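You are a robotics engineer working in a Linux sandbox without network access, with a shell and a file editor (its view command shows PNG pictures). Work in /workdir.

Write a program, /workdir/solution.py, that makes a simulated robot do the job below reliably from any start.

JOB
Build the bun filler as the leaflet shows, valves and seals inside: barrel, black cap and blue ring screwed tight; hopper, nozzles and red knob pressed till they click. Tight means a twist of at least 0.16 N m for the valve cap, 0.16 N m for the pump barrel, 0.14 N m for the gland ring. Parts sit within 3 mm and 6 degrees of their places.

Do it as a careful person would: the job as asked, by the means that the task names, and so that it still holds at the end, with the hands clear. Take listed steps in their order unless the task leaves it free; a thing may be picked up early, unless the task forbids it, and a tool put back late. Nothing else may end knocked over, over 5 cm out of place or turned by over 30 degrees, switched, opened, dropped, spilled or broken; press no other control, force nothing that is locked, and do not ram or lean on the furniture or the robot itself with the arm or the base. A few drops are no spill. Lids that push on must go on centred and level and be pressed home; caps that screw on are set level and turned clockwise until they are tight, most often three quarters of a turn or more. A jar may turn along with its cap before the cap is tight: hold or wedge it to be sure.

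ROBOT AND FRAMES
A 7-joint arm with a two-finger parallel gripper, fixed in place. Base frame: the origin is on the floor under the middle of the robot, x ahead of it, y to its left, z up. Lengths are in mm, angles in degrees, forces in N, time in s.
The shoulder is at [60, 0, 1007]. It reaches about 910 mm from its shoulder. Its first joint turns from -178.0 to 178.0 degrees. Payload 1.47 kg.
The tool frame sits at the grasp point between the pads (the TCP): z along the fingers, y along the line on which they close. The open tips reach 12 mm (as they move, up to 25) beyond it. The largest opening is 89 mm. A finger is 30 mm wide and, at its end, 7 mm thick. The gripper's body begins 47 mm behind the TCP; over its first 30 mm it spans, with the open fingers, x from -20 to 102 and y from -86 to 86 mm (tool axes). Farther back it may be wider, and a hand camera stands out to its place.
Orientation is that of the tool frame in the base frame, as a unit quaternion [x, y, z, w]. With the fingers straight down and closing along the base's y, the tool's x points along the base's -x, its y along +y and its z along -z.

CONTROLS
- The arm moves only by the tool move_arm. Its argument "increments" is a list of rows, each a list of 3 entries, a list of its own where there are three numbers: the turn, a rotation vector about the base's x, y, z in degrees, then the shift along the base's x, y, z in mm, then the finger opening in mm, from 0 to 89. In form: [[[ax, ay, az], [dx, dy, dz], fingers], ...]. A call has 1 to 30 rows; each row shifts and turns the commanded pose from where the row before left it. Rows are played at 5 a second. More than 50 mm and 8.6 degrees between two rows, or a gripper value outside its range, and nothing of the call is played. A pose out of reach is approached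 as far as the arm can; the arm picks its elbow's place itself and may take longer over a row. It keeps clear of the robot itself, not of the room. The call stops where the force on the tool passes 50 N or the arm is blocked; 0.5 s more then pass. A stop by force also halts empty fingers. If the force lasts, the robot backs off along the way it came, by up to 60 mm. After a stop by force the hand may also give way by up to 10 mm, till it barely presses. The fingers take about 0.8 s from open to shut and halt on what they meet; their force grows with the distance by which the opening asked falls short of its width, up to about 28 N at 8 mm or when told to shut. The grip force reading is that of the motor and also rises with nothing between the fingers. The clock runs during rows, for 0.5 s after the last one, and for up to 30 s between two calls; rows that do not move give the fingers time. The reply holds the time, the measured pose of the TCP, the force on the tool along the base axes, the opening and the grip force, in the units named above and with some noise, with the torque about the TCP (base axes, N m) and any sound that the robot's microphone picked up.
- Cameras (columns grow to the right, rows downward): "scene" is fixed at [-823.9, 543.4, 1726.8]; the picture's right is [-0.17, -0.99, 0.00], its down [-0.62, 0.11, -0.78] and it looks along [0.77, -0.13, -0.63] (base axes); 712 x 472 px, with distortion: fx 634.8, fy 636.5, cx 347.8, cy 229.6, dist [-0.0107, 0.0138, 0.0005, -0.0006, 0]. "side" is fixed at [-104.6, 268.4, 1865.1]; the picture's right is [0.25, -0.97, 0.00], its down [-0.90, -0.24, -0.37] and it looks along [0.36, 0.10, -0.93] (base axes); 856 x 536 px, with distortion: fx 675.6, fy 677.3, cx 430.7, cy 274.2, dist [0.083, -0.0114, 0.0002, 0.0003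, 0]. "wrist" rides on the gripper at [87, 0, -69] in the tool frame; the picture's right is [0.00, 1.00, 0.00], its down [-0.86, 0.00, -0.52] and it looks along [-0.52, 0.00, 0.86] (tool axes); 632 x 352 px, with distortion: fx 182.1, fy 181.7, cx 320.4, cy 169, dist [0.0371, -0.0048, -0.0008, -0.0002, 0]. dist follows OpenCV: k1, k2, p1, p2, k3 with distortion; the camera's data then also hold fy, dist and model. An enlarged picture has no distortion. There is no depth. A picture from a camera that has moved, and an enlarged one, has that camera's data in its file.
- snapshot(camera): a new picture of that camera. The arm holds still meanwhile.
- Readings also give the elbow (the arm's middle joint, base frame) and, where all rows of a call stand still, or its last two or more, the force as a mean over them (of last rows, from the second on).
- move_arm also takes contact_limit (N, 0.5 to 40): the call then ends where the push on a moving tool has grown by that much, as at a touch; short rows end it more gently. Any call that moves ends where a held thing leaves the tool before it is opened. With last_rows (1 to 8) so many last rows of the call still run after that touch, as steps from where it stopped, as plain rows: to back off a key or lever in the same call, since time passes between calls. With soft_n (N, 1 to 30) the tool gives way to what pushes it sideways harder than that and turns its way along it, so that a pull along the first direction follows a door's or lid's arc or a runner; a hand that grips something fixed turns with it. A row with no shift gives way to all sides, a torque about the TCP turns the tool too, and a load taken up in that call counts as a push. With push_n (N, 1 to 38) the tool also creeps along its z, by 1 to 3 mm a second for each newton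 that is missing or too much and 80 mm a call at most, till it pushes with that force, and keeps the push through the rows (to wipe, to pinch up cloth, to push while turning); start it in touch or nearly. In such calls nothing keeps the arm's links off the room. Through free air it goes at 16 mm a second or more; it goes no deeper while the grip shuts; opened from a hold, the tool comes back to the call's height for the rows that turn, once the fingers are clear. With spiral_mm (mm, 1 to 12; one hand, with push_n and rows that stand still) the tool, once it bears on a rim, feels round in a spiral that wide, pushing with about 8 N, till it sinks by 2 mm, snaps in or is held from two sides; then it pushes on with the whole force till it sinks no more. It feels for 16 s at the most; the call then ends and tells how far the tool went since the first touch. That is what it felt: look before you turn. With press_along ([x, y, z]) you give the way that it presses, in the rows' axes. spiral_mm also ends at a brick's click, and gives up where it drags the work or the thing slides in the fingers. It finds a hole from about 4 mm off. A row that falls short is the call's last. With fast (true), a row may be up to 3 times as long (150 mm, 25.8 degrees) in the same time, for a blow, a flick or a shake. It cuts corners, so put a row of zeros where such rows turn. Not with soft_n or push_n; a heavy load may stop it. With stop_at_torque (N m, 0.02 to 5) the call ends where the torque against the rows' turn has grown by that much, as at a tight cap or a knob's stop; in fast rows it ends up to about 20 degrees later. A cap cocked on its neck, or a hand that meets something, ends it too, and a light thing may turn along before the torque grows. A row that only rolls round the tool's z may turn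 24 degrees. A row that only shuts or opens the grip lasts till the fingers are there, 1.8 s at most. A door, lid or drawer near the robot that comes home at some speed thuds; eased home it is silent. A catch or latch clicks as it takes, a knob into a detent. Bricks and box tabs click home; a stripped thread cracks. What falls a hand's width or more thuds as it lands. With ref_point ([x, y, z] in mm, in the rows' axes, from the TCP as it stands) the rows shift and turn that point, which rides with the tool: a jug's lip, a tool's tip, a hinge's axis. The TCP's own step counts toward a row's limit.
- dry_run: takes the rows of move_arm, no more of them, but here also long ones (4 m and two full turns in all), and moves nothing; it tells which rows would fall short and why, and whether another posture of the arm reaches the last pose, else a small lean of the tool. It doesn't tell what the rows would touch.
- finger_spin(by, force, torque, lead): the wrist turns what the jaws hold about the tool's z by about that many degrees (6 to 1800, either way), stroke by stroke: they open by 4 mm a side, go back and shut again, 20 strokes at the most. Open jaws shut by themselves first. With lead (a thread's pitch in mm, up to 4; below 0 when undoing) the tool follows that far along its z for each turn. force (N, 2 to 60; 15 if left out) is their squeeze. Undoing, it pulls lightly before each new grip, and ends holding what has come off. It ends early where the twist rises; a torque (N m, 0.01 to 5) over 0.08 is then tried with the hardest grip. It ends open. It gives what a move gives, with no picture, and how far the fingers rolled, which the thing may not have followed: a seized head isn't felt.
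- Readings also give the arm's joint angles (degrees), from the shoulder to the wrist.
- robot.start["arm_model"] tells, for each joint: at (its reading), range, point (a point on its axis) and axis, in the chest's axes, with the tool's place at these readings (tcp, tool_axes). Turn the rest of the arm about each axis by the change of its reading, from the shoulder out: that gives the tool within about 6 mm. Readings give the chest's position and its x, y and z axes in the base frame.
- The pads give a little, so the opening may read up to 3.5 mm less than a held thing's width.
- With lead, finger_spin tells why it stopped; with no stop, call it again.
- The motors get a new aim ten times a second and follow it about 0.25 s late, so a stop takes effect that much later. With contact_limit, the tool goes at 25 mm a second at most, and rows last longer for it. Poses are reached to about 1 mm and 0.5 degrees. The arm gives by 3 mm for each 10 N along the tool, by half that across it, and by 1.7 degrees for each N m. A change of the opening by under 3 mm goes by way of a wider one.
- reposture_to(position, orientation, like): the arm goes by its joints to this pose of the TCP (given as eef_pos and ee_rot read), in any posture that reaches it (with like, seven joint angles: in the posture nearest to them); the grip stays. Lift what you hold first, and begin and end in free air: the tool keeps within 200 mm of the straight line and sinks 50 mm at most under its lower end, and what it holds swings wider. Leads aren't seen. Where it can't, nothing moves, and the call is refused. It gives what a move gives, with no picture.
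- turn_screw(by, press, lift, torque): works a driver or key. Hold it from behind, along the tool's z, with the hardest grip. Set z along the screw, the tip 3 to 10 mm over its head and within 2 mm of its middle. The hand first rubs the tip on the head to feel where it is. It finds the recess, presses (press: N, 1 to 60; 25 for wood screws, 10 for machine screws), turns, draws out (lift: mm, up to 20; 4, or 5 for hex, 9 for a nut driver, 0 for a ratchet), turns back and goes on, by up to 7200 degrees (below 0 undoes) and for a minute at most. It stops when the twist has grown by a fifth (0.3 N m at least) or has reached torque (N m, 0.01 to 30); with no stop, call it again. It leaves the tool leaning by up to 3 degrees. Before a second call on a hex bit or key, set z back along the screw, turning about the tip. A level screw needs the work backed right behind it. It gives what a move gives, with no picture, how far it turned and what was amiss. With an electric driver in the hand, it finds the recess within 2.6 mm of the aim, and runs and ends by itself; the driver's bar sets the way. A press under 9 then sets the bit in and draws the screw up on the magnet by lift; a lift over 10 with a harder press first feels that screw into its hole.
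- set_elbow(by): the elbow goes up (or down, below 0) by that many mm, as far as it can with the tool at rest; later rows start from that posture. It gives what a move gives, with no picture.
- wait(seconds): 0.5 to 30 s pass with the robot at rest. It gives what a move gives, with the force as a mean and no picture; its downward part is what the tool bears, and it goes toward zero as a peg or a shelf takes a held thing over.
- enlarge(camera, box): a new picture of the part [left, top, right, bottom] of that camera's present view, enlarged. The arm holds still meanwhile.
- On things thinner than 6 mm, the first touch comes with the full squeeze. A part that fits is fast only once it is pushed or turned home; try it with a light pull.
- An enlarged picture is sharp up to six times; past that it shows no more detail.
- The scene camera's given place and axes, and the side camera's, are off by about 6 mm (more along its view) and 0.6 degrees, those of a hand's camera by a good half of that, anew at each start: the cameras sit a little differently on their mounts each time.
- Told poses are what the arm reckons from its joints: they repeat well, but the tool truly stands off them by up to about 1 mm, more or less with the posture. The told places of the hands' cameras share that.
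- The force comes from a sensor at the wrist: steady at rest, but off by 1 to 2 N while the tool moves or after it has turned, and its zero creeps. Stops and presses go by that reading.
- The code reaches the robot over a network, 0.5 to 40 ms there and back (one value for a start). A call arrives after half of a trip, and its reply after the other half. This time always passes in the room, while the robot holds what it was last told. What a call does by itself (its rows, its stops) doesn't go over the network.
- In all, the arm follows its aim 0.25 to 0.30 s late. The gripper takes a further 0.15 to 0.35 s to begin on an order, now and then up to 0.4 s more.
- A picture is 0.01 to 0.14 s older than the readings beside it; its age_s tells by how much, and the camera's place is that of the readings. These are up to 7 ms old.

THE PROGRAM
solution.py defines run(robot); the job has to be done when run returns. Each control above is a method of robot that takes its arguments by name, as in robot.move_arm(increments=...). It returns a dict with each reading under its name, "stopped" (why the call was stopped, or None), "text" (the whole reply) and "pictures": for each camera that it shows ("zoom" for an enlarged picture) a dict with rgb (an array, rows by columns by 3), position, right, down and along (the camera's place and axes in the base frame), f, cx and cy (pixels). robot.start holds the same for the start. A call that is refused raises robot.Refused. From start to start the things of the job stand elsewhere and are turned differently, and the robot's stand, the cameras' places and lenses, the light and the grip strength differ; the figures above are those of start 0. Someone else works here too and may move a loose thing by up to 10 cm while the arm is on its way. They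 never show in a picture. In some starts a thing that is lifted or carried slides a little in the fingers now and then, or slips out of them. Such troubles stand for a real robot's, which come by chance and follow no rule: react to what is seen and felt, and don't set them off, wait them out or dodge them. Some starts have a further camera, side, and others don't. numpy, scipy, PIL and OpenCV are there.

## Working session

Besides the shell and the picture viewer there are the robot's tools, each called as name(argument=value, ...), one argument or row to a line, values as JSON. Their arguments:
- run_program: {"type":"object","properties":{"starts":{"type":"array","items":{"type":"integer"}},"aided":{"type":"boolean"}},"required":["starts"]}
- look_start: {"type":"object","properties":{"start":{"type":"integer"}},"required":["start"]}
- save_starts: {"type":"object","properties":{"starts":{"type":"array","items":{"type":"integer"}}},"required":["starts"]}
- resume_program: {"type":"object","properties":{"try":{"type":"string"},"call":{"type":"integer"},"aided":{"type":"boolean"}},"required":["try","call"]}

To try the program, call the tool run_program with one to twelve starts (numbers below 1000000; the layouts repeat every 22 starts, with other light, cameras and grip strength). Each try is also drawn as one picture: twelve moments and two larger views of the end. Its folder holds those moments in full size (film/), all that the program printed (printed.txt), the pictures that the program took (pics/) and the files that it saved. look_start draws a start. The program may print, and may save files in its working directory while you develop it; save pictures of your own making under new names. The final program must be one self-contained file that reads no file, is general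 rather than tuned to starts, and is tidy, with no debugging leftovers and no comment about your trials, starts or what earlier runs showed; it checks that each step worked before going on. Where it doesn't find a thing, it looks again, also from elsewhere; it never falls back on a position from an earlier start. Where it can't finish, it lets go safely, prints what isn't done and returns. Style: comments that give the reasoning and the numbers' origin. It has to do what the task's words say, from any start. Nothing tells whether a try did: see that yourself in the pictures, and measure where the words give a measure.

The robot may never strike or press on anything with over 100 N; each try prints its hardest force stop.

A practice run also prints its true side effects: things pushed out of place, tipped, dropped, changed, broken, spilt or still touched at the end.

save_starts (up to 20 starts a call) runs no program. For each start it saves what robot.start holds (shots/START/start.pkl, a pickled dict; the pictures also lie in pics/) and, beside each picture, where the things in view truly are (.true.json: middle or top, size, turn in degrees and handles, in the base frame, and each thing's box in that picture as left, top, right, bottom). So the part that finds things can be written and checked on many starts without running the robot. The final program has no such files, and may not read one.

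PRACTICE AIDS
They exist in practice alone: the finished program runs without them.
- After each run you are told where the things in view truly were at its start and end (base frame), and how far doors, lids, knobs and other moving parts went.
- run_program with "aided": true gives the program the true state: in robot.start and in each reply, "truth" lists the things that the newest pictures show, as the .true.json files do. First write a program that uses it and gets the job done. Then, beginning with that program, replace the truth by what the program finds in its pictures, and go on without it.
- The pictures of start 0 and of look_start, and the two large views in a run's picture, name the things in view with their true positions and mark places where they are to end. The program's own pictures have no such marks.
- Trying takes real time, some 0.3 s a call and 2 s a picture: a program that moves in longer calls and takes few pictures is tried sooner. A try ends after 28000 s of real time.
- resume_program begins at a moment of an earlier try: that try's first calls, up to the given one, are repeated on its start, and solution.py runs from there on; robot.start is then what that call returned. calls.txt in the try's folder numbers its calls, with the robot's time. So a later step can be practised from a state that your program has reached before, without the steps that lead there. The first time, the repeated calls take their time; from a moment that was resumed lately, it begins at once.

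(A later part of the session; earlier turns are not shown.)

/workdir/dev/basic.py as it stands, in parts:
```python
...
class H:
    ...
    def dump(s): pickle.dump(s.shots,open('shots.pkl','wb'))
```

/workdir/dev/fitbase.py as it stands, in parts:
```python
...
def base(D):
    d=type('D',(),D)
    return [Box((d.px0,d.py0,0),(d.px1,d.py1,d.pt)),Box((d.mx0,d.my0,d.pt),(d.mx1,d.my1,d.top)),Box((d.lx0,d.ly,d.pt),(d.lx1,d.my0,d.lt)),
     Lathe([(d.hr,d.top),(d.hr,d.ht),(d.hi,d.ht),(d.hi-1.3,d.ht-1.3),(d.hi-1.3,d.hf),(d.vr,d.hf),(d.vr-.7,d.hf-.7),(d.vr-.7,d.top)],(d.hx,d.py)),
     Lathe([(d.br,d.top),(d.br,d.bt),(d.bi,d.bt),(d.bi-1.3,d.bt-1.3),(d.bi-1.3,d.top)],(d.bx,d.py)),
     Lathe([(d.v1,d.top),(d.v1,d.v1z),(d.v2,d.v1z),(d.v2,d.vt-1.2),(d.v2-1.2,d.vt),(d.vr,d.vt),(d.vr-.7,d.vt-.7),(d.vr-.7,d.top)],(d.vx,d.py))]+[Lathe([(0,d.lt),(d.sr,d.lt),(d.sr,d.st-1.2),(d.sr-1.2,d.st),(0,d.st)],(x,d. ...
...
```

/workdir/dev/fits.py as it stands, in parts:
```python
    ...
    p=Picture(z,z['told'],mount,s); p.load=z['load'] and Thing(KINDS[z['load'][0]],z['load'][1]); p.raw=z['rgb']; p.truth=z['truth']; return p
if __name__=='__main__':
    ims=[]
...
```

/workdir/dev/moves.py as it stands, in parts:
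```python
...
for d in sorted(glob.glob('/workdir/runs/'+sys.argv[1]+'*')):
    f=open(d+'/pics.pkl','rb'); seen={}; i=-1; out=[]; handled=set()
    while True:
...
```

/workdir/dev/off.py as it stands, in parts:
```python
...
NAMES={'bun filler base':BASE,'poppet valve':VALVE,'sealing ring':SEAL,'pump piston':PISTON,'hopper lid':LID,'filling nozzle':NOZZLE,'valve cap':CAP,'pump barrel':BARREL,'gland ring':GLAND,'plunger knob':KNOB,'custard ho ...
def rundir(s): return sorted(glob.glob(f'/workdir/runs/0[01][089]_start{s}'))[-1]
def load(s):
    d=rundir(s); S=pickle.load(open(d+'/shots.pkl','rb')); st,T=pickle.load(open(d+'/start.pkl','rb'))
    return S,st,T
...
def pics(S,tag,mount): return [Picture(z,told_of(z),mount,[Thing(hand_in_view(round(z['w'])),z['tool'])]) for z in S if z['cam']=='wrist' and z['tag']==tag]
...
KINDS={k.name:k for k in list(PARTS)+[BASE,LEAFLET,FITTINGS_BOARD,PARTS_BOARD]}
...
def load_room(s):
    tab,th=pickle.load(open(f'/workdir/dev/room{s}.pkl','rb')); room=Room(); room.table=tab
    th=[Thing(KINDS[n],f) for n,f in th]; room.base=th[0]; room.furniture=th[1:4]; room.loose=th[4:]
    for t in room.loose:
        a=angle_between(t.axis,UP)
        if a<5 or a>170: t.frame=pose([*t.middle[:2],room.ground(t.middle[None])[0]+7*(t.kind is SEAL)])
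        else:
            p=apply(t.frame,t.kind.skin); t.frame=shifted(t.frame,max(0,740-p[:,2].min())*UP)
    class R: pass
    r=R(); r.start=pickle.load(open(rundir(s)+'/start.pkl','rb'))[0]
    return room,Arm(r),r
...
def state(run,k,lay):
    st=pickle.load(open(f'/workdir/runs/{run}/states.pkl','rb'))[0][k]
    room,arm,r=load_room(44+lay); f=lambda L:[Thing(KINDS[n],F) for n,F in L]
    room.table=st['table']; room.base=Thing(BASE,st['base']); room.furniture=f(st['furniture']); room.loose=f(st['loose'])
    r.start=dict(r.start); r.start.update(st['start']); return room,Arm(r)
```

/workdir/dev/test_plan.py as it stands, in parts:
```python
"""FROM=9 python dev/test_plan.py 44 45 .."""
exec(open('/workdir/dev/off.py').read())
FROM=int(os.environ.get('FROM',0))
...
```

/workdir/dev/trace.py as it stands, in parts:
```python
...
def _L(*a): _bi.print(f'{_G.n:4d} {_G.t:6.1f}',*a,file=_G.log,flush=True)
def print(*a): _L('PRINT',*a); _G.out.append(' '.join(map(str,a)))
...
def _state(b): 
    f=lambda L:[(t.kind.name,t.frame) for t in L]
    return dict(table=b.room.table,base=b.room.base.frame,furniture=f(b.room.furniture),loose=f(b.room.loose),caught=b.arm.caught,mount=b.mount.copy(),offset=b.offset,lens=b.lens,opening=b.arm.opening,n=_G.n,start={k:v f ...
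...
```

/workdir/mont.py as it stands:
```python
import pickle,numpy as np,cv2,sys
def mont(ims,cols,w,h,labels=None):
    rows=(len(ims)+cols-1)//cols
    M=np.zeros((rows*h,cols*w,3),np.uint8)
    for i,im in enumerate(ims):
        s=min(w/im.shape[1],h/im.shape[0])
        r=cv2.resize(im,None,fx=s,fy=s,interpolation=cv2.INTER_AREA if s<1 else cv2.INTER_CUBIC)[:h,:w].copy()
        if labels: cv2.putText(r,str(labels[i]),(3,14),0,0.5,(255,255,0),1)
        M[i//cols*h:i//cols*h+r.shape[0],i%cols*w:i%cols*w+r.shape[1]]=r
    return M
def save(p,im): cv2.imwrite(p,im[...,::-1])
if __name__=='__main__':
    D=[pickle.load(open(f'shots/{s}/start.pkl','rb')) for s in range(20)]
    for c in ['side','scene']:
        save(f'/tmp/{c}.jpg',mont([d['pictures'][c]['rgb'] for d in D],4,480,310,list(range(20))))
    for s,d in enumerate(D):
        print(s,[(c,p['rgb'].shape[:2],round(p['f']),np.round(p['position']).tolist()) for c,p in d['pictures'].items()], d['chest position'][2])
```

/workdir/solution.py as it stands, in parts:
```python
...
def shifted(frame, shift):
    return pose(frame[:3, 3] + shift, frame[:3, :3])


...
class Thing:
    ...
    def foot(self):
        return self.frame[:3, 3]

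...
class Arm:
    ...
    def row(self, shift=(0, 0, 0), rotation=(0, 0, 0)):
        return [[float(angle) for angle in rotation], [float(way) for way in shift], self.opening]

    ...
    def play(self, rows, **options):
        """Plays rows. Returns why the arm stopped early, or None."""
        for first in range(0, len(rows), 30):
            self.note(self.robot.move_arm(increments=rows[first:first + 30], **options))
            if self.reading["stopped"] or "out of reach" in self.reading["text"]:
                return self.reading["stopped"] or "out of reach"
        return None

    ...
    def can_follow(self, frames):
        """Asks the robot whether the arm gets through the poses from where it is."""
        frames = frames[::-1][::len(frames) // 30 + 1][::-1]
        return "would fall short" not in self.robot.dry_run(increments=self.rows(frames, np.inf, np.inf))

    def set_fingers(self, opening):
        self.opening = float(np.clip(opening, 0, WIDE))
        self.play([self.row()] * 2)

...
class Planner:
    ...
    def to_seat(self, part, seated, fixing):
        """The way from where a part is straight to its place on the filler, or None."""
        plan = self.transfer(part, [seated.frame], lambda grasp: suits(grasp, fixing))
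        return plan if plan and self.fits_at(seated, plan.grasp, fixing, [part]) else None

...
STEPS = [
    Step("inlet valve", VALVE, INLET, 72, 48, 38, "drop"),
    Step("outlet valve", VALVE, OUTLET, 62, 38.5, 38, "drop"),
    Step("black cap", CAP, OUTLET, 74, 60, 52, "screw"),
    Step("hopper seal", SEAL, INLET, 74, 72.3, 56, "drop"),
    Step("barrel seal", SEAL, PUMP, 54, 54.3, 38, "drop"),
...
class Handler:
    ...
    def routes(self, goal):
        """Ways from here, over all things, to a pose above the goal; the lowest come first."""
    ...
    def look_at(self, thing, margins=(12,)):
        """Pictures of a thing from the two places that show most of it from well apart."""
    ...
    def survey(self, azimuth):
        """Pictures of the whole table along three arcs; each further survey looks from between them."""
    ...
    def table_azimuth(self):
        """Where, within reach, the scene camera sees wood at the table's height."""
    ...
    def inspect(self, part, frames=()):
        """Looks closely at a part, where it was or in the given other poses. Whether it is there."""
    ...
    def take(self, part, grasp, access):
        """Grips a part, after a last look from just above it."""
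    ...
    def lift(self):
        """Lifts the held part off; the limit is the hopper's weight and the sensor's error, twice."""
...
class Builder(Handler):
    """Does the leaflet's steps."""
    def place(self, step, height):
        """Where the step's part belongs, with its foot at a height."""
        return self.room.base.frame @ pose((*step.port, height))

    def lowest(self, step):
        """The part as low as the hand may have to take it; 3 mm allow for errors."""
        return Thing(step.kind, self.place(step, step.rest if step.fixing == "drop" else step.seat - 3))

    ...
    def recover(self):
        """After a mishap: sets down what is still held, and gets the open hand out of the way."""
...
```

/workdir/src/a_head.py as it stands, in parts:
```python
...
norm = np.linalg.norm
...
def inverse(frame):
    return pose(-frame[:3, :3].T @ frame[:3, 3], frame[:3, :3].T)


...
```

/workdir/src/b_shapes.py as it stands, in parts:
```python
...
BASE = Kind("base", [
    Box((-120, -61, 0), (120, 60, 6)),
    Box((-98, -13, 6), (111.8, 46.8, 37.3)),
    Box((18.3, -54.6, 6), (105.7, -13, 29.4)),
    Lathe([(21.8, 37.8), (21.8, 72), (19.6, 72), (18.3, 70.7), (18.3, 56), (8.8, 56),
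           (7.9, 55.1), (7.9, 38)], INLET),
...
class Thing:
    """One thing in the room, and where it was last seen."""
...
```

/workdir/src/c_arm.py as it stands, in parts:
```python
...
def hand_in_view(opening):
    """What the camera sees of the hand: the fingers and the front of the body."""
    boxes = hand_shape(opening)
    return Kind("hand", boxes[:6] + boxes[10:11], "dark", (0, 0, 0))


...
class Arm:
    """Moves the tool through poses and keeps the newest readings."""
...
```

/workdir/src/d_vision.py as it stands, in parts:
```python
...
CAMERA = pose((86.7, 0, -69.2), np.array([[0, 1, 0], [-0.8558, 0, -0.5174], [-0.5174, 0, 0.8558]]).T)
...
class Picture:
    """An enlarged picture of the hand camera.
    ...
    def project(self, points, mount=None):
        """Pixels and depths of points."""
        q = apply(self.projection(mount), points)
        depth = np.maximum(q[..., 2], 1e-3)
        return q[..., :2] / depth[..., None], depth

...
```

View /tmp/m.jpg

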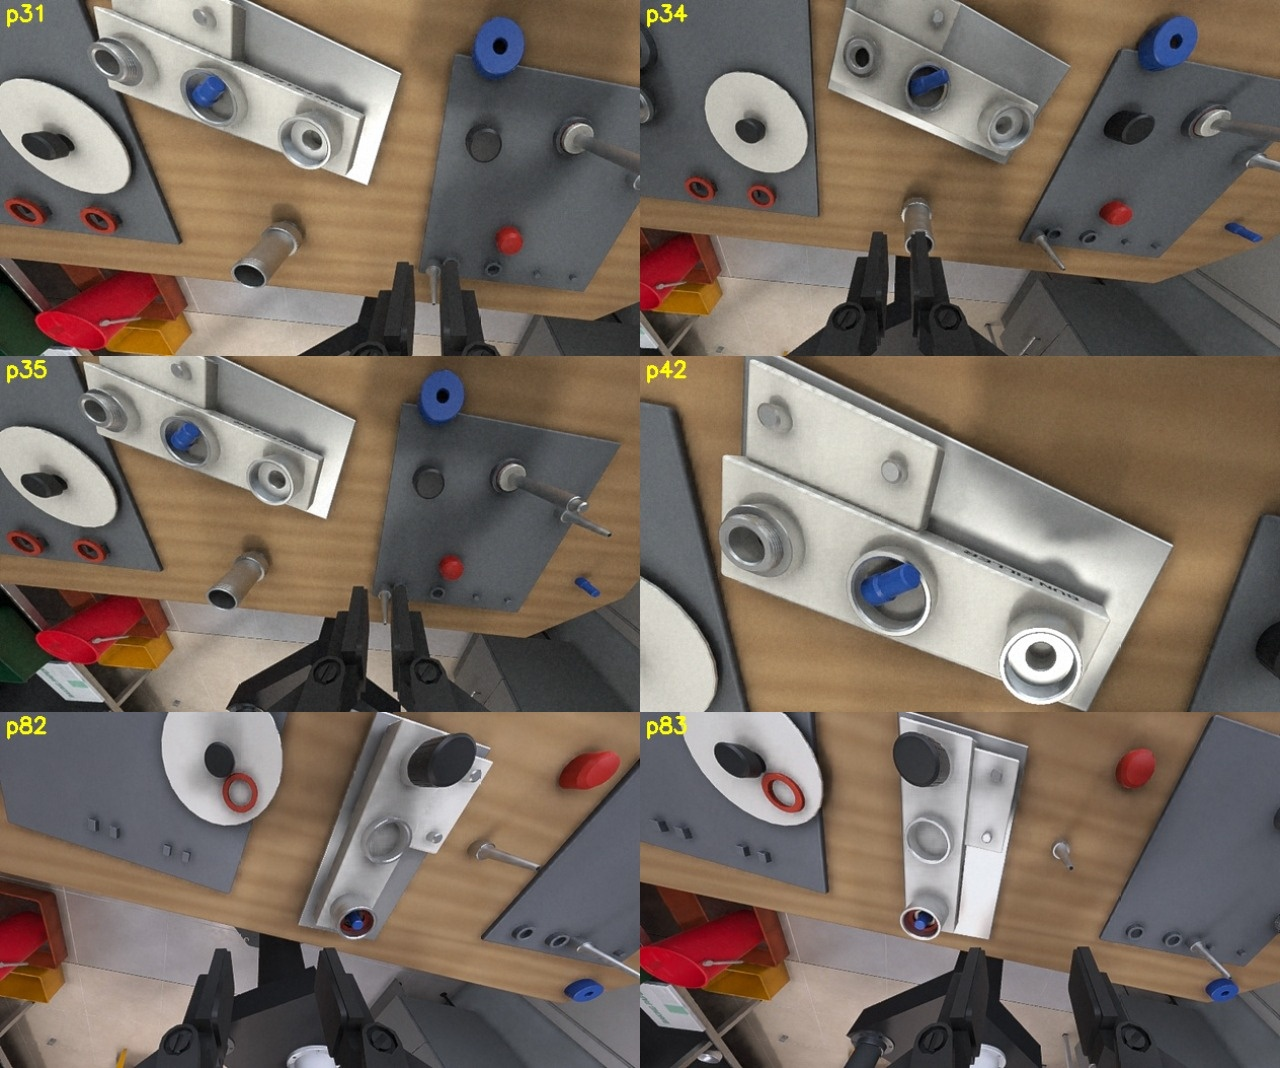

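```bash
cd /workdir && cat build.sh && cat >> dev/trace.py <<'EOF'
def collect_falls():
    """dev only: let each part go somewhere on its way, photograph where it ends"""
    FALLS=[]
    def do(s,step):
        rng=np.random.default_rng(int(abs(s.room.base.foot[0])*1000)+STEPS.index(step)); arm=s.arm
        try:
            _L('==== STEP',STEPS.index(step),step.name); _STATES[STEPS.index(step)]=_state(s)
            part=next((t for t in s.room.loose if t.kind is step.kind),None)
            if part and s.inspect(part):
                plan=s.planner.to_seat(part,s.lowest(step),step.fixing)
                if plan:
                    s.take(part,plan.grasp,plan.take); s.lift()
                    goal=shifted(plan.put.tool,s.place(step,step.entry+35)[:3,3]-plan.put.part.foot)
                    rows=arm.rows(next(r for r in s.routes(goal) if arm.can_follow(r)))+[arm.row()]*4; k=rng.integers(2,len(rows)-5)
                    arm.opening=min(89.,s.grasp.width+14); rows=rows[:k]+[[r[0],r[1],arm.opening] for r in rows[k:]]
                    arm.play(rows); s.recover(); s.room.loose.remove(part)
                    P=s.look_at(part,margins=(170,)); FALLS.append((step.kind.name,part.frame,[p.id for p in P],_state(s)))
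        except (Mishap,s.robot.Refused,StopIteration) as e:
            print('trouble',e)
            if s.held:
                with suppress(Mishap): s.recover()
        if step is STEPS[-1]:
            arm.set_fingers(89); s.surveys=0; P=s.survey(s.table_azimuth()); FALLS.append(('survey',None,[p.id for p in P],_state(s)))
        _pickle.dump(FALLS,open('falls.pkl','wb'))
        return True
    Builder.do=do
EOF
./build.sh "MAXREAL=6000; collect_falls()"; tail -3 solution.py
```

```text
#!/bin/bash
# ./build.sh final | ./build.sh [python lines appended after the trace]
cd /workdir
if [ "$1" = final ]; then cat src/*.py > solution.py; else { cat src/*.py dev/trace.py; echo "$1"; } > solution.py; fi
python -m py_compile solution.py && rm -rf __pycache__ && wc -l solution.py
1999 solution.py
        return True
    Builder.do=do
MAXREAL=6000; collect_falls()
```

run_program(
  starts=[49,51,52,53,58,60,61,46],
  aided=true,
)

```text
start 49: the program ran to its end; ended at 572 s after 476 calls; force stops 0; side effects: filler lid was dropped, not set down; filler barrel was dropped, not set down; filler piston was dropped, not set down; filler hopper was dropped, not set down; picture: runs/021_start49/film.png
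truly, at the start (base frame, mm): bun filler base middle [411.0, 477.0, 776.0], turned 11.0 degrees; poppet valve middle [692.0, 116.0, 758.0], turned 94.0 degrees; sealing ring middle [112.0, 604.0, 758.0], turned -43.0 degrees; poppet valve middle [340.0, 283.0, 758.0], turned -29.0 degrees; sealing ring middle [170.0, 549.0, 758.0], turned -43.0 degrees; pump piston middle [678.0, 332.0, 810.0], turned -46.0 degrees; hopper lid middle [56.0, 707.0, 763.0], turned -33.0 degrees; filling nozzle middle [612.0, 166.0, 785.0], turned -115.0 degrees; filling nozzle middle [703.0, 218.0, 785.0], turned -94.0 degrees; valve cap middle [762.0, 252.0, 763.0], turned -101.0 degrees; pump barrel middle [397.0, 237.0, 785.0], turned 92.0 degrees; gland ring middle [651.0, 391.0, 756.0], turned -63.0 degrees; plunger knob middle [516.0, 128.0, 753.0], turned -38.0 degrees; custard hopper middle [181.0, 806.0, 803.0], turned 123.0 degrees; grey fittings board middle [614.0, 283.0, 749.0], turned -46.0 degrees
truly, at the end (base frame, mm): bun filler base middle [411.0, 477.0, 776.0], turned 11.0 degrees; poppet valve middle [848.0, 173.0, 747.0], turned 114.0 degrees; sealing ring middle [311.0, 543.0, 743.0], turned 161.0 degrees; poppet valve middle [385.0, 624.0, 747.0], turned -175.0 degrees; sealing ring middle [266.0, 538.0, 749.0], turned -144.0 degrees; pump piston middle [629.0, 307.0, 810.0], turned -63.0 degrees; hopper lid middle [212.0, 431.0, 760.0], turned -73.0 degrees; filling nozzle middle [480.0, 411.0, 747.0], turned -91.0 degrees; filling nozzle middle [696.0, 230.0, 785.0], turned -96.0 degrees; valve cap middle [763.0, 253.0, 763.0], turned -100.0 degrees; pump barrel middle [450.0, 335.0, 763.0], turned 25.0 degrees; gland ring middle [481.0, 456.0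, 784.0], turned 163.0 degrees; plunger knob middle [519.0, 333.0, 764.0], turned -176.0 degrees; custard hopper middle [302.0, 576.0, 785.0], turned 65.0 degrees
1 lines; The bun filler is built.

start 51: the program ran to its end; ended at 587 s after 482 calls; force stops 0; side effects: filler valve0 on the floor; filler lid was dropped, not set down; filler piston was dropped, not set down; filler barrel was dropped, not set down; picture: runs/021_start51/film.png
truly, at the start (base frame, mm): bun filler base middle [517.0, 254.0, 776.0], turned 111.0 degrees; poppet valve middle [334.0, 165.0, 758.0], turned -16.0 degrees; sealing ring middle [349.0, 574.0, 758.0], turned -81.0 degrees; poppet valve middle [344.0, 271.0, 758.0], turned -36.0 degrees; sealing ring middle [361.0, 495.0, 758.0], turned -81.0 degrees; pump piston middle [525.0, -40.0, 810.0], turned -86.0 degrees; hopper lid middle [503.0, 534.0, 764.0], turned 10.0 degrees; filling nozzle middle [372.0, -2.0, 785.0], turned 118.0 degrees; filling nozzle middle [545.0, -146.0, 785.0], turned -155.0 degrees; valve cap middle [473.0, -66.0, 763.0], turned -145.0 degrees; pump barrel middle [347.0, 80.0, 793.0], turned -119.0 degrees; gland ring middle [634.0, -20.0, 748.0], turned -133.0 degrees; plunger knob middle [707.0, 9.0, 753.0], turned 142.0 degrees; custard hopper middle [587.0, 710.0, 795.0], turned 9.0 degrees; grey fittings board middle [444.0, -36.0, 749.0], turned -86.0 degrees
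truly, at the end (base frame, mm): bun filler base middle [517.0, 254.0, 776.0], turned 111.0 degrees; poppet valve middle [-399.0, 947.0, 7.0], turned -166.0 degrees; sealing ring middle [409.0, 506.0, 751.0], turned -95.0 degrees; poppet valve middle [400.0, 320.0, 747.0], turned -40.0 degrees; sealing ring middle [486.0, 303.0, 796.0], turned -91.0 degrees; pump piston middle [492.0, 270.0, 841.0], turned -41.0 degrees; hopper lid middle [617.0, 311.0, 760.0], turned 166.0 degrees; filling nozzle middle [399.0, 23.0, 785.0], turned 153.0 degrees; filling nozzle middle [593.0, 17.0, 777.0], turned -161.0 degrees; valve cap middle [521.0, 324.0, 785.0], turned 6.0 degrees; pump barrel middle [437.0, 164.0, 760.0], turned -35.0 degrees; gland ring middle [598.0, 128.0, 748.0], turned -87.0 degrees; plunger knob middle [530.0, 242.0, 791.0], turned -156.0 degrees; custard hopper middle [587.0, 710.0, 795.0], turned 9.0 degrees; grey parts board middle [451.0, 565.0, 749.0], turned -81.0 degrees
1 lines; The bun filler is built.

start 52: the program ran to its end; ended at 529 s after 438 calls; force stops 0; side effects: filler lid was dropped, not set down; filler piston was dropped, not set down; filler hopper was dropped, not set down; picture: runs/021_start52/film.png
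truly, at the start (base frame, mm): bun filler base middle [394.0, 309.0, 776.0], turned -139.0 degrees; poppet valve middle [355.0, -194.0, 758.0], turned -175.0 degrees; sealing ring middle [305.0, 636.0, 758.0], turned -87.0 degrees; poppet valve middle [526.0, 14.0, 766.0], turned 132.0 degrees; sealing ring middle [308.0, 556.0, 758.0], turned -87.0 degrees; pump piston middle [487.0, -5.0, 810.0], turned -90.0 degrees; hopper lid middle [472.0, 562.0, 764.0], turned -62.0 degrees; filling nozzle middle [564.0, 170.0, 777.0], turned 73.0 degrees; filling nozzle middle [447.0, 30.0, 785.0], turned -115.0 degrees; valve cap middle [416.0, -89.0, 763.0], turned 5.0 degrees; pump barrel middle [248.0, 101.0, 785.0], turned 93.0 degrees; gland ring middle [452.0, 139.0, 754.0], turned 15.0 degrees; plunger knob middle [648.0, 6.0, 753.0], turned 25.0 degrees; custard hopper middle [459.0, 726.0, 803.0], turned -113.0 degrees; bun filler leaflet middle [731.0, 306.0, 873.0], turned -78.0 degrees; grey fittings board middle [407.0, 5.0, 749.0], turned -90.0 degrees
truly, at the end (base frame, mm): bun filler base middle [394.0, 309.0, 776.0], turned -139.0 degrees; poppet valve middle [330.0, -232.0, 747.0], turned 142.0 degrees; sealing ring middle [431.0, 383.0, 753.0], turned 169.0 degrees; poppet valve middle [709.0, -1.0, 747.0], turned -25.0 degrees; sealing ring middle [342.0, 519.0, 751.0], turned 112.0 degrees; pump piston middle [434.0, 4.0, 760.0], turned -105.0 degrees; hopper lid middle [576.0, 588.0, 756.0], turned 69.0 degrees; filling nozzle middle [612.0, 186.0, 747.0], turned 113.0 degrees; filling nozzle middle [466.0, 42.0, 755.0], turned -170.0 degrees; valve cap middle [411.0, 154.0, 755.0], turned 43.0 degrees; pump barrel middle [248.0, 101.0,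 785.0], turned 93.0 degrees; gland ring middle [453.0, 139.0, 754.0], turned 15.0 degrees; plunger knob middle [520.0, 309.0, 756.0], turned 108.0 degrees; custard hopper middle [438.0, 447.0, 780.0], turned -68.0 degrees; grey parts board middle [406.0, 615.0, 749.0], turned -87.0 degrees
2 lines; The bun filler is built.

start 53: the program ran to its end; ended at 564 s after 486 calls; force stops 0; side effects: filler hopper was dropped, not set down; filler lid was dropped, not set down; filler piston was dropped, not set down; filler barrel was dropped, not set down; picture: runs/021_start53/film.png
truly, at the start (base frame, mm): bun filler base middle [405.0, 397.0, 776.0], turned -45.0 degrees; poppet valve middle [613.0, -26.0, 758.0], turned -147.0 degrees; sealing ring middle [70.0, 542.0, 758.0], turned -39.0 degrees; poppet valve middle [455.0, 477.0, 758.0], turned -179.0 degrees; sealing ring middle [132.0, 491.0, 758.0], turned -39.0 degrees; pump piston middle [666.0, 235.0, 810.0], turned -45.0 degrees; hopper lid middle [194.0, 405.0, 761.0], turned 139.0 degrees; filling nozzle middle [679.0, 185.0, 785.0], turned -124.0 degrees; filling nozzle middle [506.0, 41.0, 777.0], turned 100.0 degrees; valve cap middle [559.0, 381.0, 755.0], turned -11.0 degrees; pump barrel middle [557.0, 254.0, 793.0], turned 26.0 degrees; gland ring middle [449.0, 129.0, 753.0], turned 65.0 degrees; plunger knob middle [747.0, 13.0, 753.0], turned -157.0 degrees; custard hopper middle [158.0, 640.0, 803.0], turned 137.0 degrees
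truly, at the end (base frame, mm): bun filler base middle [405.0, 397.0, 776.0], turned -45.0 degrees; poppet valve middle [611.0, 34.0, 766.0], turned -149.0 degrees; sealing ring middle [118.0, 537.0, 751.0], turned -51.0 degrees; poppet valve middle [467.0, 510.0, 747.0], turned -35.0 degrees; sealing ring middle [328.0, 485.0, 753.0], turned -180.0 degrees; pump piston middle [603.0, 399.0, 751.0], turned -128.0 degrees; hopper lid middle [267.0, 453.0, 764.0], turned 176.0 degrees; filling nozzle middle [554.0, 292.0, 785.0], turned -137.0 degrees; filling nozzle middle [411.0, 258.0, 747.0], turned -157.0 degrees; valve cap middle [485.0, 431.0, 756.0], turned 97.0 degrees; pump barrel middle [594.0, 238.0, 768.0], turned 46.0 degrees; gland ring middle [449.0, 129.0, 753.0], turned 65.0 degrees; plunger knob middle [535.0, 335.0, 752.0], turned -146.0 degrees; custard hopper middle [283.0, 536.0, 784.0], turned 93.0 degrees
1 lines; The bun filler is built.

start 58: the program ran to its end; ended at 446 s after 372 calls; force stops 0; side effects: filler piston was dropped, not set down; filler lid was dropped, not set down; filler hopper was dropped, not set down; picture: runs/021_start58/film.png
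truly, at the start (base frame, mm): bun filler base middle [407.0, 562.0, 776.0], turned 121.0 degrees; poppet valve middle [457.0, 189.0, 758.0], turned -165.0 degrees; sealing ring middle [69.0, 648.0, 758.0], turned -45.0 degrees; poppet valve middle [669.0, 110.0, 758.0], turned -138.0 degrees; sealing ring middle [125.0, 592.0, 758.0], turned -45.0 degrees; pump piston middle [631.0, 341.0, 810.0], turned -45.0 degrees; hopper lid middle [200.0, 651.0, 764.0], turned -45.0 degrees; filling nozzle middle [673.0, 253.0, 785.0], turned 103.0 degrees; filling nozzle middle [409.0, 288.0, 785.0], turned -117.0 degrees; valve cap middle [550.0, 394.0, 763.0], turned 137.0 degrees; pump barrel middle [282.0, 442.0, 785.0], turned -164.0 degrees; gland ring middle [603.0, 455.0, 754.0], turned -50.0 degrees; plunger knob middle [516.0, 268.0, 760.0], turned -164.0 degrees; custard hopper middle [111.0, 752.0, 803.0], turned 130.0 degrees; grey fittings board middle [567.0, 291.0, 749.0], turned -45.0 degrees
truly, at the end (base frame, mm): bun filler base middle [407.0, 562.0, 776.0], turned 121.0 degrees; poppet valve middle [445.0, 339.0, 755.0], turned -113.0 degrees; sealing ring middle [338.0, 551.0, 751.0], turned 153.0 degrees; poppet valve middle [583.0, 377.0, 755.0], turned 177.0 degrees; sealing ring middle [273.0, 557.0, 743.0], turned -136.0 degrees; pump piston middle [530.0, 604.0, 751.0], turned 52.0 degrees; hopper lid middle [355.0, 605.0, 817.0], turned -35.0 degrees; filling nozzle middle [673.0, 253.0, 785.0], turned 103.0 degrees; valve cap middle [550.0, 394.0, 763.0], turned 137.0 degrees; pump barrel middle [280.0, 441.0, 785.0], turned -160.0 degrees; gland ring middle [603.0, 455.0, 754.0], turned -50.0 degrees; plunger knob middle [516.0, 268.0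, 760.0], turned -164.0 degrees; custard hopper middle [410.0, 356.0, 780.0], turned -9.0 degrees
3 lines; The bun filler is built.

start 60: the program ran to its end; ended at 611 s after 500 calls; force stops 0; side effects: filler lid was dropped, not set down; filler hopper was dropped, not set down; filler barrel was dropped, not set down; picture: runs/021_start60/film.png
truly, at the start (base frame, mm): bun filler base middle [336.0, 456.0, 776.0], turned -158.0 degrees; poppet valve middle [525.0, 548.0, 758.0], turned -84.0 degrees; sealing ring middle [20.0, 636.0, 758.0], turned -42.0 degrees; poppet valve middle [610.0, 280.0, 766.0], turned -139.0 degrees; sealing ring middle [79.0, 582.0, 758.0], turned -42.0 degrees; pump piston middle [631.0, 341.0, 810.0], turned -45.0 degrees; hopper lid middle [243.0, 709.0, 764.0], turned -48.0 degrees; filling nozzle middle [485.0, 122.0, 777.0], turned 109.0 degrees; filling nozzle middle [750.0, 450.0, 777.0], turned 16.0 degrees; valve cap middle [629.0, 63.0, 755.0], turned 137.0 degrees; pump barrel middle [676.0, 122.0, 785.0], turned 89.0 degrees; gland ring middle [491.0, 382.0, 756.0], turned 127.0 degrees; plunger knob middle [701.0, 257.0, 760.0], turned -68.0 degrees; custard hopper middle [36.0, 791.0, 803.0], turned -48.0 degrees
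truly, at the end (base frame, mm): bun filler base middle [336.0, 456.0, 776.0], turned -158.0 degrees; poppet valve middle [545.0, 559.0, 747.0], turned -46.0 degrees; sealing ring middle [246.0, 585.0, 743.0], turned -77.0 degrees; poppet valve middle [261.0, 331.0, 747.0], turned -172.0 degrees; sealing ring middle [326.0, 520.0, 752.0], turned -140.0 degrees; pump piston middle [568.0, 482.0, 755.0], turned -32.0 degrees; hopper lid middle [340.0, 520.0, 792.0], turned -54.0 degrees; filling nozzle middle [484.0, 122.0, 777.0], turned 120.0 degrees; filling nozzle middle [250.0, 553.0, 747.0], turned 126.0 degrees; valve cap middle [504.0, 277.0, 763.0], turned 154.0 degrees; pump barrel middle [591.0, 281.0, 768.0], turned 22.0 degrees; gland ring middle [460.0, 323.0, 756.0], turned 130.0 degrees; plunger knob middle [366.0, 430.0, 791.0], turned -35.0 degrees; custard hopper middle [381.0, 595.0, 780.0], turned -42.0 degrees; grey parts board middle [105.0, 694.0, 749.0], turned -42.0 degrees
1 lines; The bun filler is built.

start 61: the program ran to its end; ended at 588 s after 498 calls; force stops 0; side effects: filler barrel was dropped, not set down; filler piston was dropped, not set down; filler hopper was dropped, not set down; picture: runs/021_start61/film.png
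truly, at the start (base frame, mm): bun filler base middle [340.0, 509.0, 776.0], turned -45.0 degrees; poppet valve middle [472.0, 186.0, 766.0], turned 37.0 degrees; sealing ring middle [2.0, 621.0, 758.0], turned -52.0 degrees; poppet valve middle [463.0, 414.0, 758.0], turned 125.0 degrees; sealing ring middle [52.0, 558.0, 758.0], turned -52.0 degrees; pump piston middle [595.0, 305.0, 810.0], turned -45.0 degrees; hopper lid middle [177.0, 395.0, 756.0], turned -102.0 degrees; filling nozzle middle [648.0, 112.0, 777.0], turned -101.0 degrees; filling nozzle middle [539.0, 348.0, 785.0], turned 167.0 degrees; valve cap middle [434.0, 563.0, 755.0], turned 67.0 degrees; pump barrel middle [313.0, 323.0, 785.0], turned 8.0 degrees; gland ring middle [590.0, 83.0, 748.0], turned -173.0 degrees; plunger knob middle [468.0, 96.0, 753.0], turned 131.0 degrees; custard hopper middle [76.0, 783.0, 803.0], turned 157.0 degrees; grey parts board middle [96.0, 663.0, 749.0], turned -52.0 degrees
truly, at the end (base frame, mm): bun filler base middle [340.0, 509.0, 776.0], turned -45.0 degrees; poppet valve middle [467.0, 309.0, 766.0], turned 48.0 degrees; sealing ring middle [43.0, 622.0, 751.0], turned -50.0 degrees; poppet valve middle [369.0, 516.0, 796.0], turned 139.0 degrees; sealing ring middle [314.0, 493.0, 753.0], turned 61.0 degrees; pump piston middle [519.0, 396.0, 754.0], turned 62.0 degrees; hopper lid middle [291.0, 555.0, 828.0], turned -106.0 degrees; filling nozzle middle [449.0, 393.0, 777.0], turned -65.0 degrees; filling nozzle middle [459.0, 418.0, 752.0], turned -123.0 degrees; valve cap middle [430.0, 535.0, 755.0], turned 44.0 degrees; pump barrel middle [274.0, 347.0, 760.0], turned -47.0 degrees; gland ring middle [566.0, 227.0, 756.0], turned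 -147.0 degrees; plunger knob middle [482.0, 179.0, 760.0], turned 133.0 degrees; custard hopper middle [180.0, 621.0, 788.0], turned 90.0 degrees; grey parts board middle [96.0, 663.0, 749.0], turned -52.0 degrees
1 lines; The bun filler is built.

start 46: the program ran to its end; ended at 552 s after 456 calls; force stops 0; side effects: filler hopper was dropped, not set down; filler barrel was dropped, not set down; filler piston was dropped, not set down; picture: runs/021_start46/film.png
truly, at the start (base frame, mm): bun filler base middle [312.0, 417.0, 776.0], turned 48.0 degrees; poppet valve middle [726.0, 272.0, 766.0], turned 37.0 degrees; sealing ring middle [51.0, 593.0, 758.0], turned -49.0 degrees; poppet valve middle [506.0, 54.0, 758.0], turned 162.0 degrees; sealing ring middle [104.0, 532.0, 758.0], turned -49.0 degrees; pump piston middle [665.0, 274.0, 810.0], turned -42.0 degrees; hopper lid middle [203.0, 580.0, 764.0], turned -162.0 degrees; filling nozzle middle [424.0, 361.0, 777.0], turned -63.0 degrees; filling nozzle middle [542.0, 138.0, 785.0], turned -21.0 degrees; valve cap middle [549.0, 198.0, 763.0], turned -119.0 degrees; pump barrel middle [668.0, 114.0, 793.0], turned 174.0 degrees; gland ring middle [575.0, -6.0, 748.0], turned 101.0 degrees; plunger knob middle [521.0, 398.0, 753.0], turned -14.0 degrees; custard hopper middle [215.0, 791.0, 795.0], turned 134.0 degrees; grey parts board middle [143.0, 639.0, 749.0], turned -49.0 degrees
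truly, at the end (base frame, mm): bun filler base middle [312.0, 417.0, 776.0], turned 48.0 degrees; poppet valve middle [459.0, 470.0, 747.0], turned -171.0 degrees; sealing ring middle [248.0, 499.0, 743.0], turned -74.0 degrees; poppet valve middle [329.0, 294.0, 747.0], turned 2.0 degrees; sealing ring middle [112.0, 527.0, 754.0], turned -45.0 degrees; pump piston middle [254.0, 442.0, 777.0], turned 163.0 degrees; hopper lid middle [190.0, 589.0, 764.0], turned -160.0 degrees; filling nozzle middle [424.0, 363.0, 777.0], turned -33.0 degrees; filling nozzle middle [510.0, 160.0, 761.0], turned 88.0 degrees; valve cap middle [463.0, 380.0, 755.0], turned -97.0 degrees; pump barrel middle [394.0, 478.0, 795.0], turned -28.0 degrees; gland ring middle [566.0, 118.0, 756.0], turned 121.0 degrees; plunger knob middle [419.0, 458.0, 787.0], turned 81.0 degrees; custard hopper middle [272.0, 539.0, 788.0], turned -129.0 degrees; grey parts board middle [143.0, 639.0, 749.0], turned -49.0 degrees
2 lines; The bun filler is built.
```

```bash
cd /workdir && cat > dev/falls.py <<'EOF'
exec(open('/workdir/dev/off.py').read())
class Run:
    def __init__(s,name):
        s.name=name; d='/workdir/runs/'+name; s.F=pickle.load(open(d+'/falls.pkl','rb')) if os.path.exists(d+'/falls.pkl') else []; s.ST=pickle.load(open(d+'/states.pkl','rb'))[0]; s.P=[]; f=open(d+'/pics.pkl','rb')
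        while True:
            try: s.P.append(pickle.load(f))
            except Exception: break
        st=list(s.ST.values())[0]; s.mount=st['mount']; s.offset=st['offset']; s.lay=int(name.split('start')[1])%22
    def pic(s,i):
        z=dict(s.P[i]); z['rgb']=cv2.imdecode(z['png'],1); p=Picture(z,z['told'],s.mount,[Thing(hand_in_view(round(z['w'])),z['told']@inverse(CAMERA))]); p.raw=z['rgb']; p.truth=z['truth']; return p
    def room(s,st):
        room,arm,r=load_room(44+s.lay); f=lambda L:[Thing(KINDS[n],F,.7) for n,F in L]
        room.table=st['table']; room.base=Thing(BASE,st['base']); room.furniture=f(st['furniture']); room.loose=f(st['loose'])
        r.start=dict(r.start); r.start.update(st['start']); return room,Arm(r)
    def fallen(s,k):
        """truth of the part that fell at fall k"""
        name,frame,ids,st=s.F[k]; kind=KINDS[name]
        before=[t['centre'] for z in s.P[:ids[0]] for t in z['truth'] if NAMES.get(t['name']) is kind]
        for j,z in enumerate(s.P[ids[0]:]):
            for t in z['truth']:
                if NAMES.get(t['name']) is kind and min(norm(np.subtract(t['centre'],b)) for b in before)>1.5: return t,j<2
        return None,False
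RUNS=[os.path.basename(d) for d in sorted(glob.glob('/workdir/runs/021_*'))]
if __name__=='__main__':
    ims=[]
    for n in RUNS:
        R=Run(n); out=[]
        for k,(name,frame,ids,st) in enumerate(R.F[:-1]):
            t,local=R.fallen(k)
            if not t: out.append(name+':-'); continue
            out.append(f"{name.split()[-1]}:{t['tilt']}@{t['centre'][2]-740:.0f}/{norm((frame[:3,3]-t['centre'])[:2]):.0f}{'' if local else '*'}")
            if local and t['tilt']>3:
                p=max((R.pic(i) for i in ids),key=lambda p:-norm(p.project(np.array(t['centre']))[0]-p.size/2)); c=p.project(np.array(t['centre']))[0]; h=(KINDS[name].radius+25)*p.focal/p.project(np.array(t['centre']))[1]
                im=cv2.warpAffine(p.raw,np.array([[80/h,0,80-c[0]*80/h],[0,80/h,80-c[1]*80/h]]),(160,160),flags=cv2.INTER_CUBIC); cv2.putText(im,f"{n[-2:]}.{k} {t['tilt']}",(2,14),0,.5,(255,255,0),1); ims.append(im)
        print(n,' '.join(out))
    while len(ims)%9: ims.append(0*ims[0])
    cv2.imwrite('/tmp/m.jpg',np.vstack([np.hstack(ims[i:i+9]) for i in range(0,len(ims),9)])[...,::-1],[1,92])
EOF
python dev/falls.py; grep -h PRINT runs/021_*/log.txt | grep -v built
```

```text
021_start46 valve:94@7/114 valve:94@7/105 cap:0@15/155 seal:13@14/204 seal:0@3/78 barrel:93@55/89 piston:123@37/58 ring:0@16/413 knob:113@47/109 hopper:50@48/141 nozzle:0@37/83
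021_start49 valve:94@7/150 valve:94@7/491 seal:24@9/93 seal:180@3/125 barrel:87@23/165 piston:0@70/278 ring:154@46/79 knob:90@24/189 hopper:59@45/102 lid:152@20/139 nozzle:0@45/328 nozzle:96@7/54
021_start51 valve:94@7/182 valve:94@7/148 cap:180@45/65 seal:0@11/339 seal:32@56/36 barrel:93@20/118 piston:0@101/3 ring:180@8/174 knob:0@51/45 lid:154@20/155 nozzle:0@37/288 nozzle:0@45/350
021_start52 valve:94@7/584 valve:94@7/442 cap:180@15/112 seal:180@13/50 seal:180@11/240 piston:96@20/282 knob:90@16/135 hopper:57@44/145 lid:180@16/277 nozzle:96@15/300
021_start53 valve:94@7/112 valve:0@26/342 cap:89@16/117 seal:0@75/14 seal:0@11/342 barrel:93@28/226 piston:95@11/174 knob:180@12/120 hopper:57@44/116 lid:9@24/103 nozzle:0@45/161 nozzle:96@7/58
021_start58 valve:100@14/156 seal:156@9/95 seal:180@3/110 hopper:63@40/142 lid:8@77/129
021_start60 valve:94@7/169 valve:94@7/78 cap:0@23/274 seal:0@3/199 seal:143@12/86 barrel:93@28/306 piston:100@15/248 ring:0@16/174 knob:0@51/42 hopper:63@40/130 lid:18@52/86 nozzle:96@7/86 nozzle:-
021_start61 valve:0@56/82 valve:0@26/161 cap:0@15/76 seal:0@11/268 seal:140@23/52 barrel:93@20/184 piston:90@14/188 ring:0@16/343 knob:0@20/349 hopper:63@48/136 lid:0@88/19 nozzle:0@37/132 nozzle:0@37/75
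 362  470.4 PRINT trouble the hand has met something on its way down
 262  344.1 PRINT trouble the hand has met something on its way down
 125  186.3 PRINT trouble the arm stopped on its way (out of reach)
 216  292.0 PRINT trouble the arm stopped on its way (out of reach)
```

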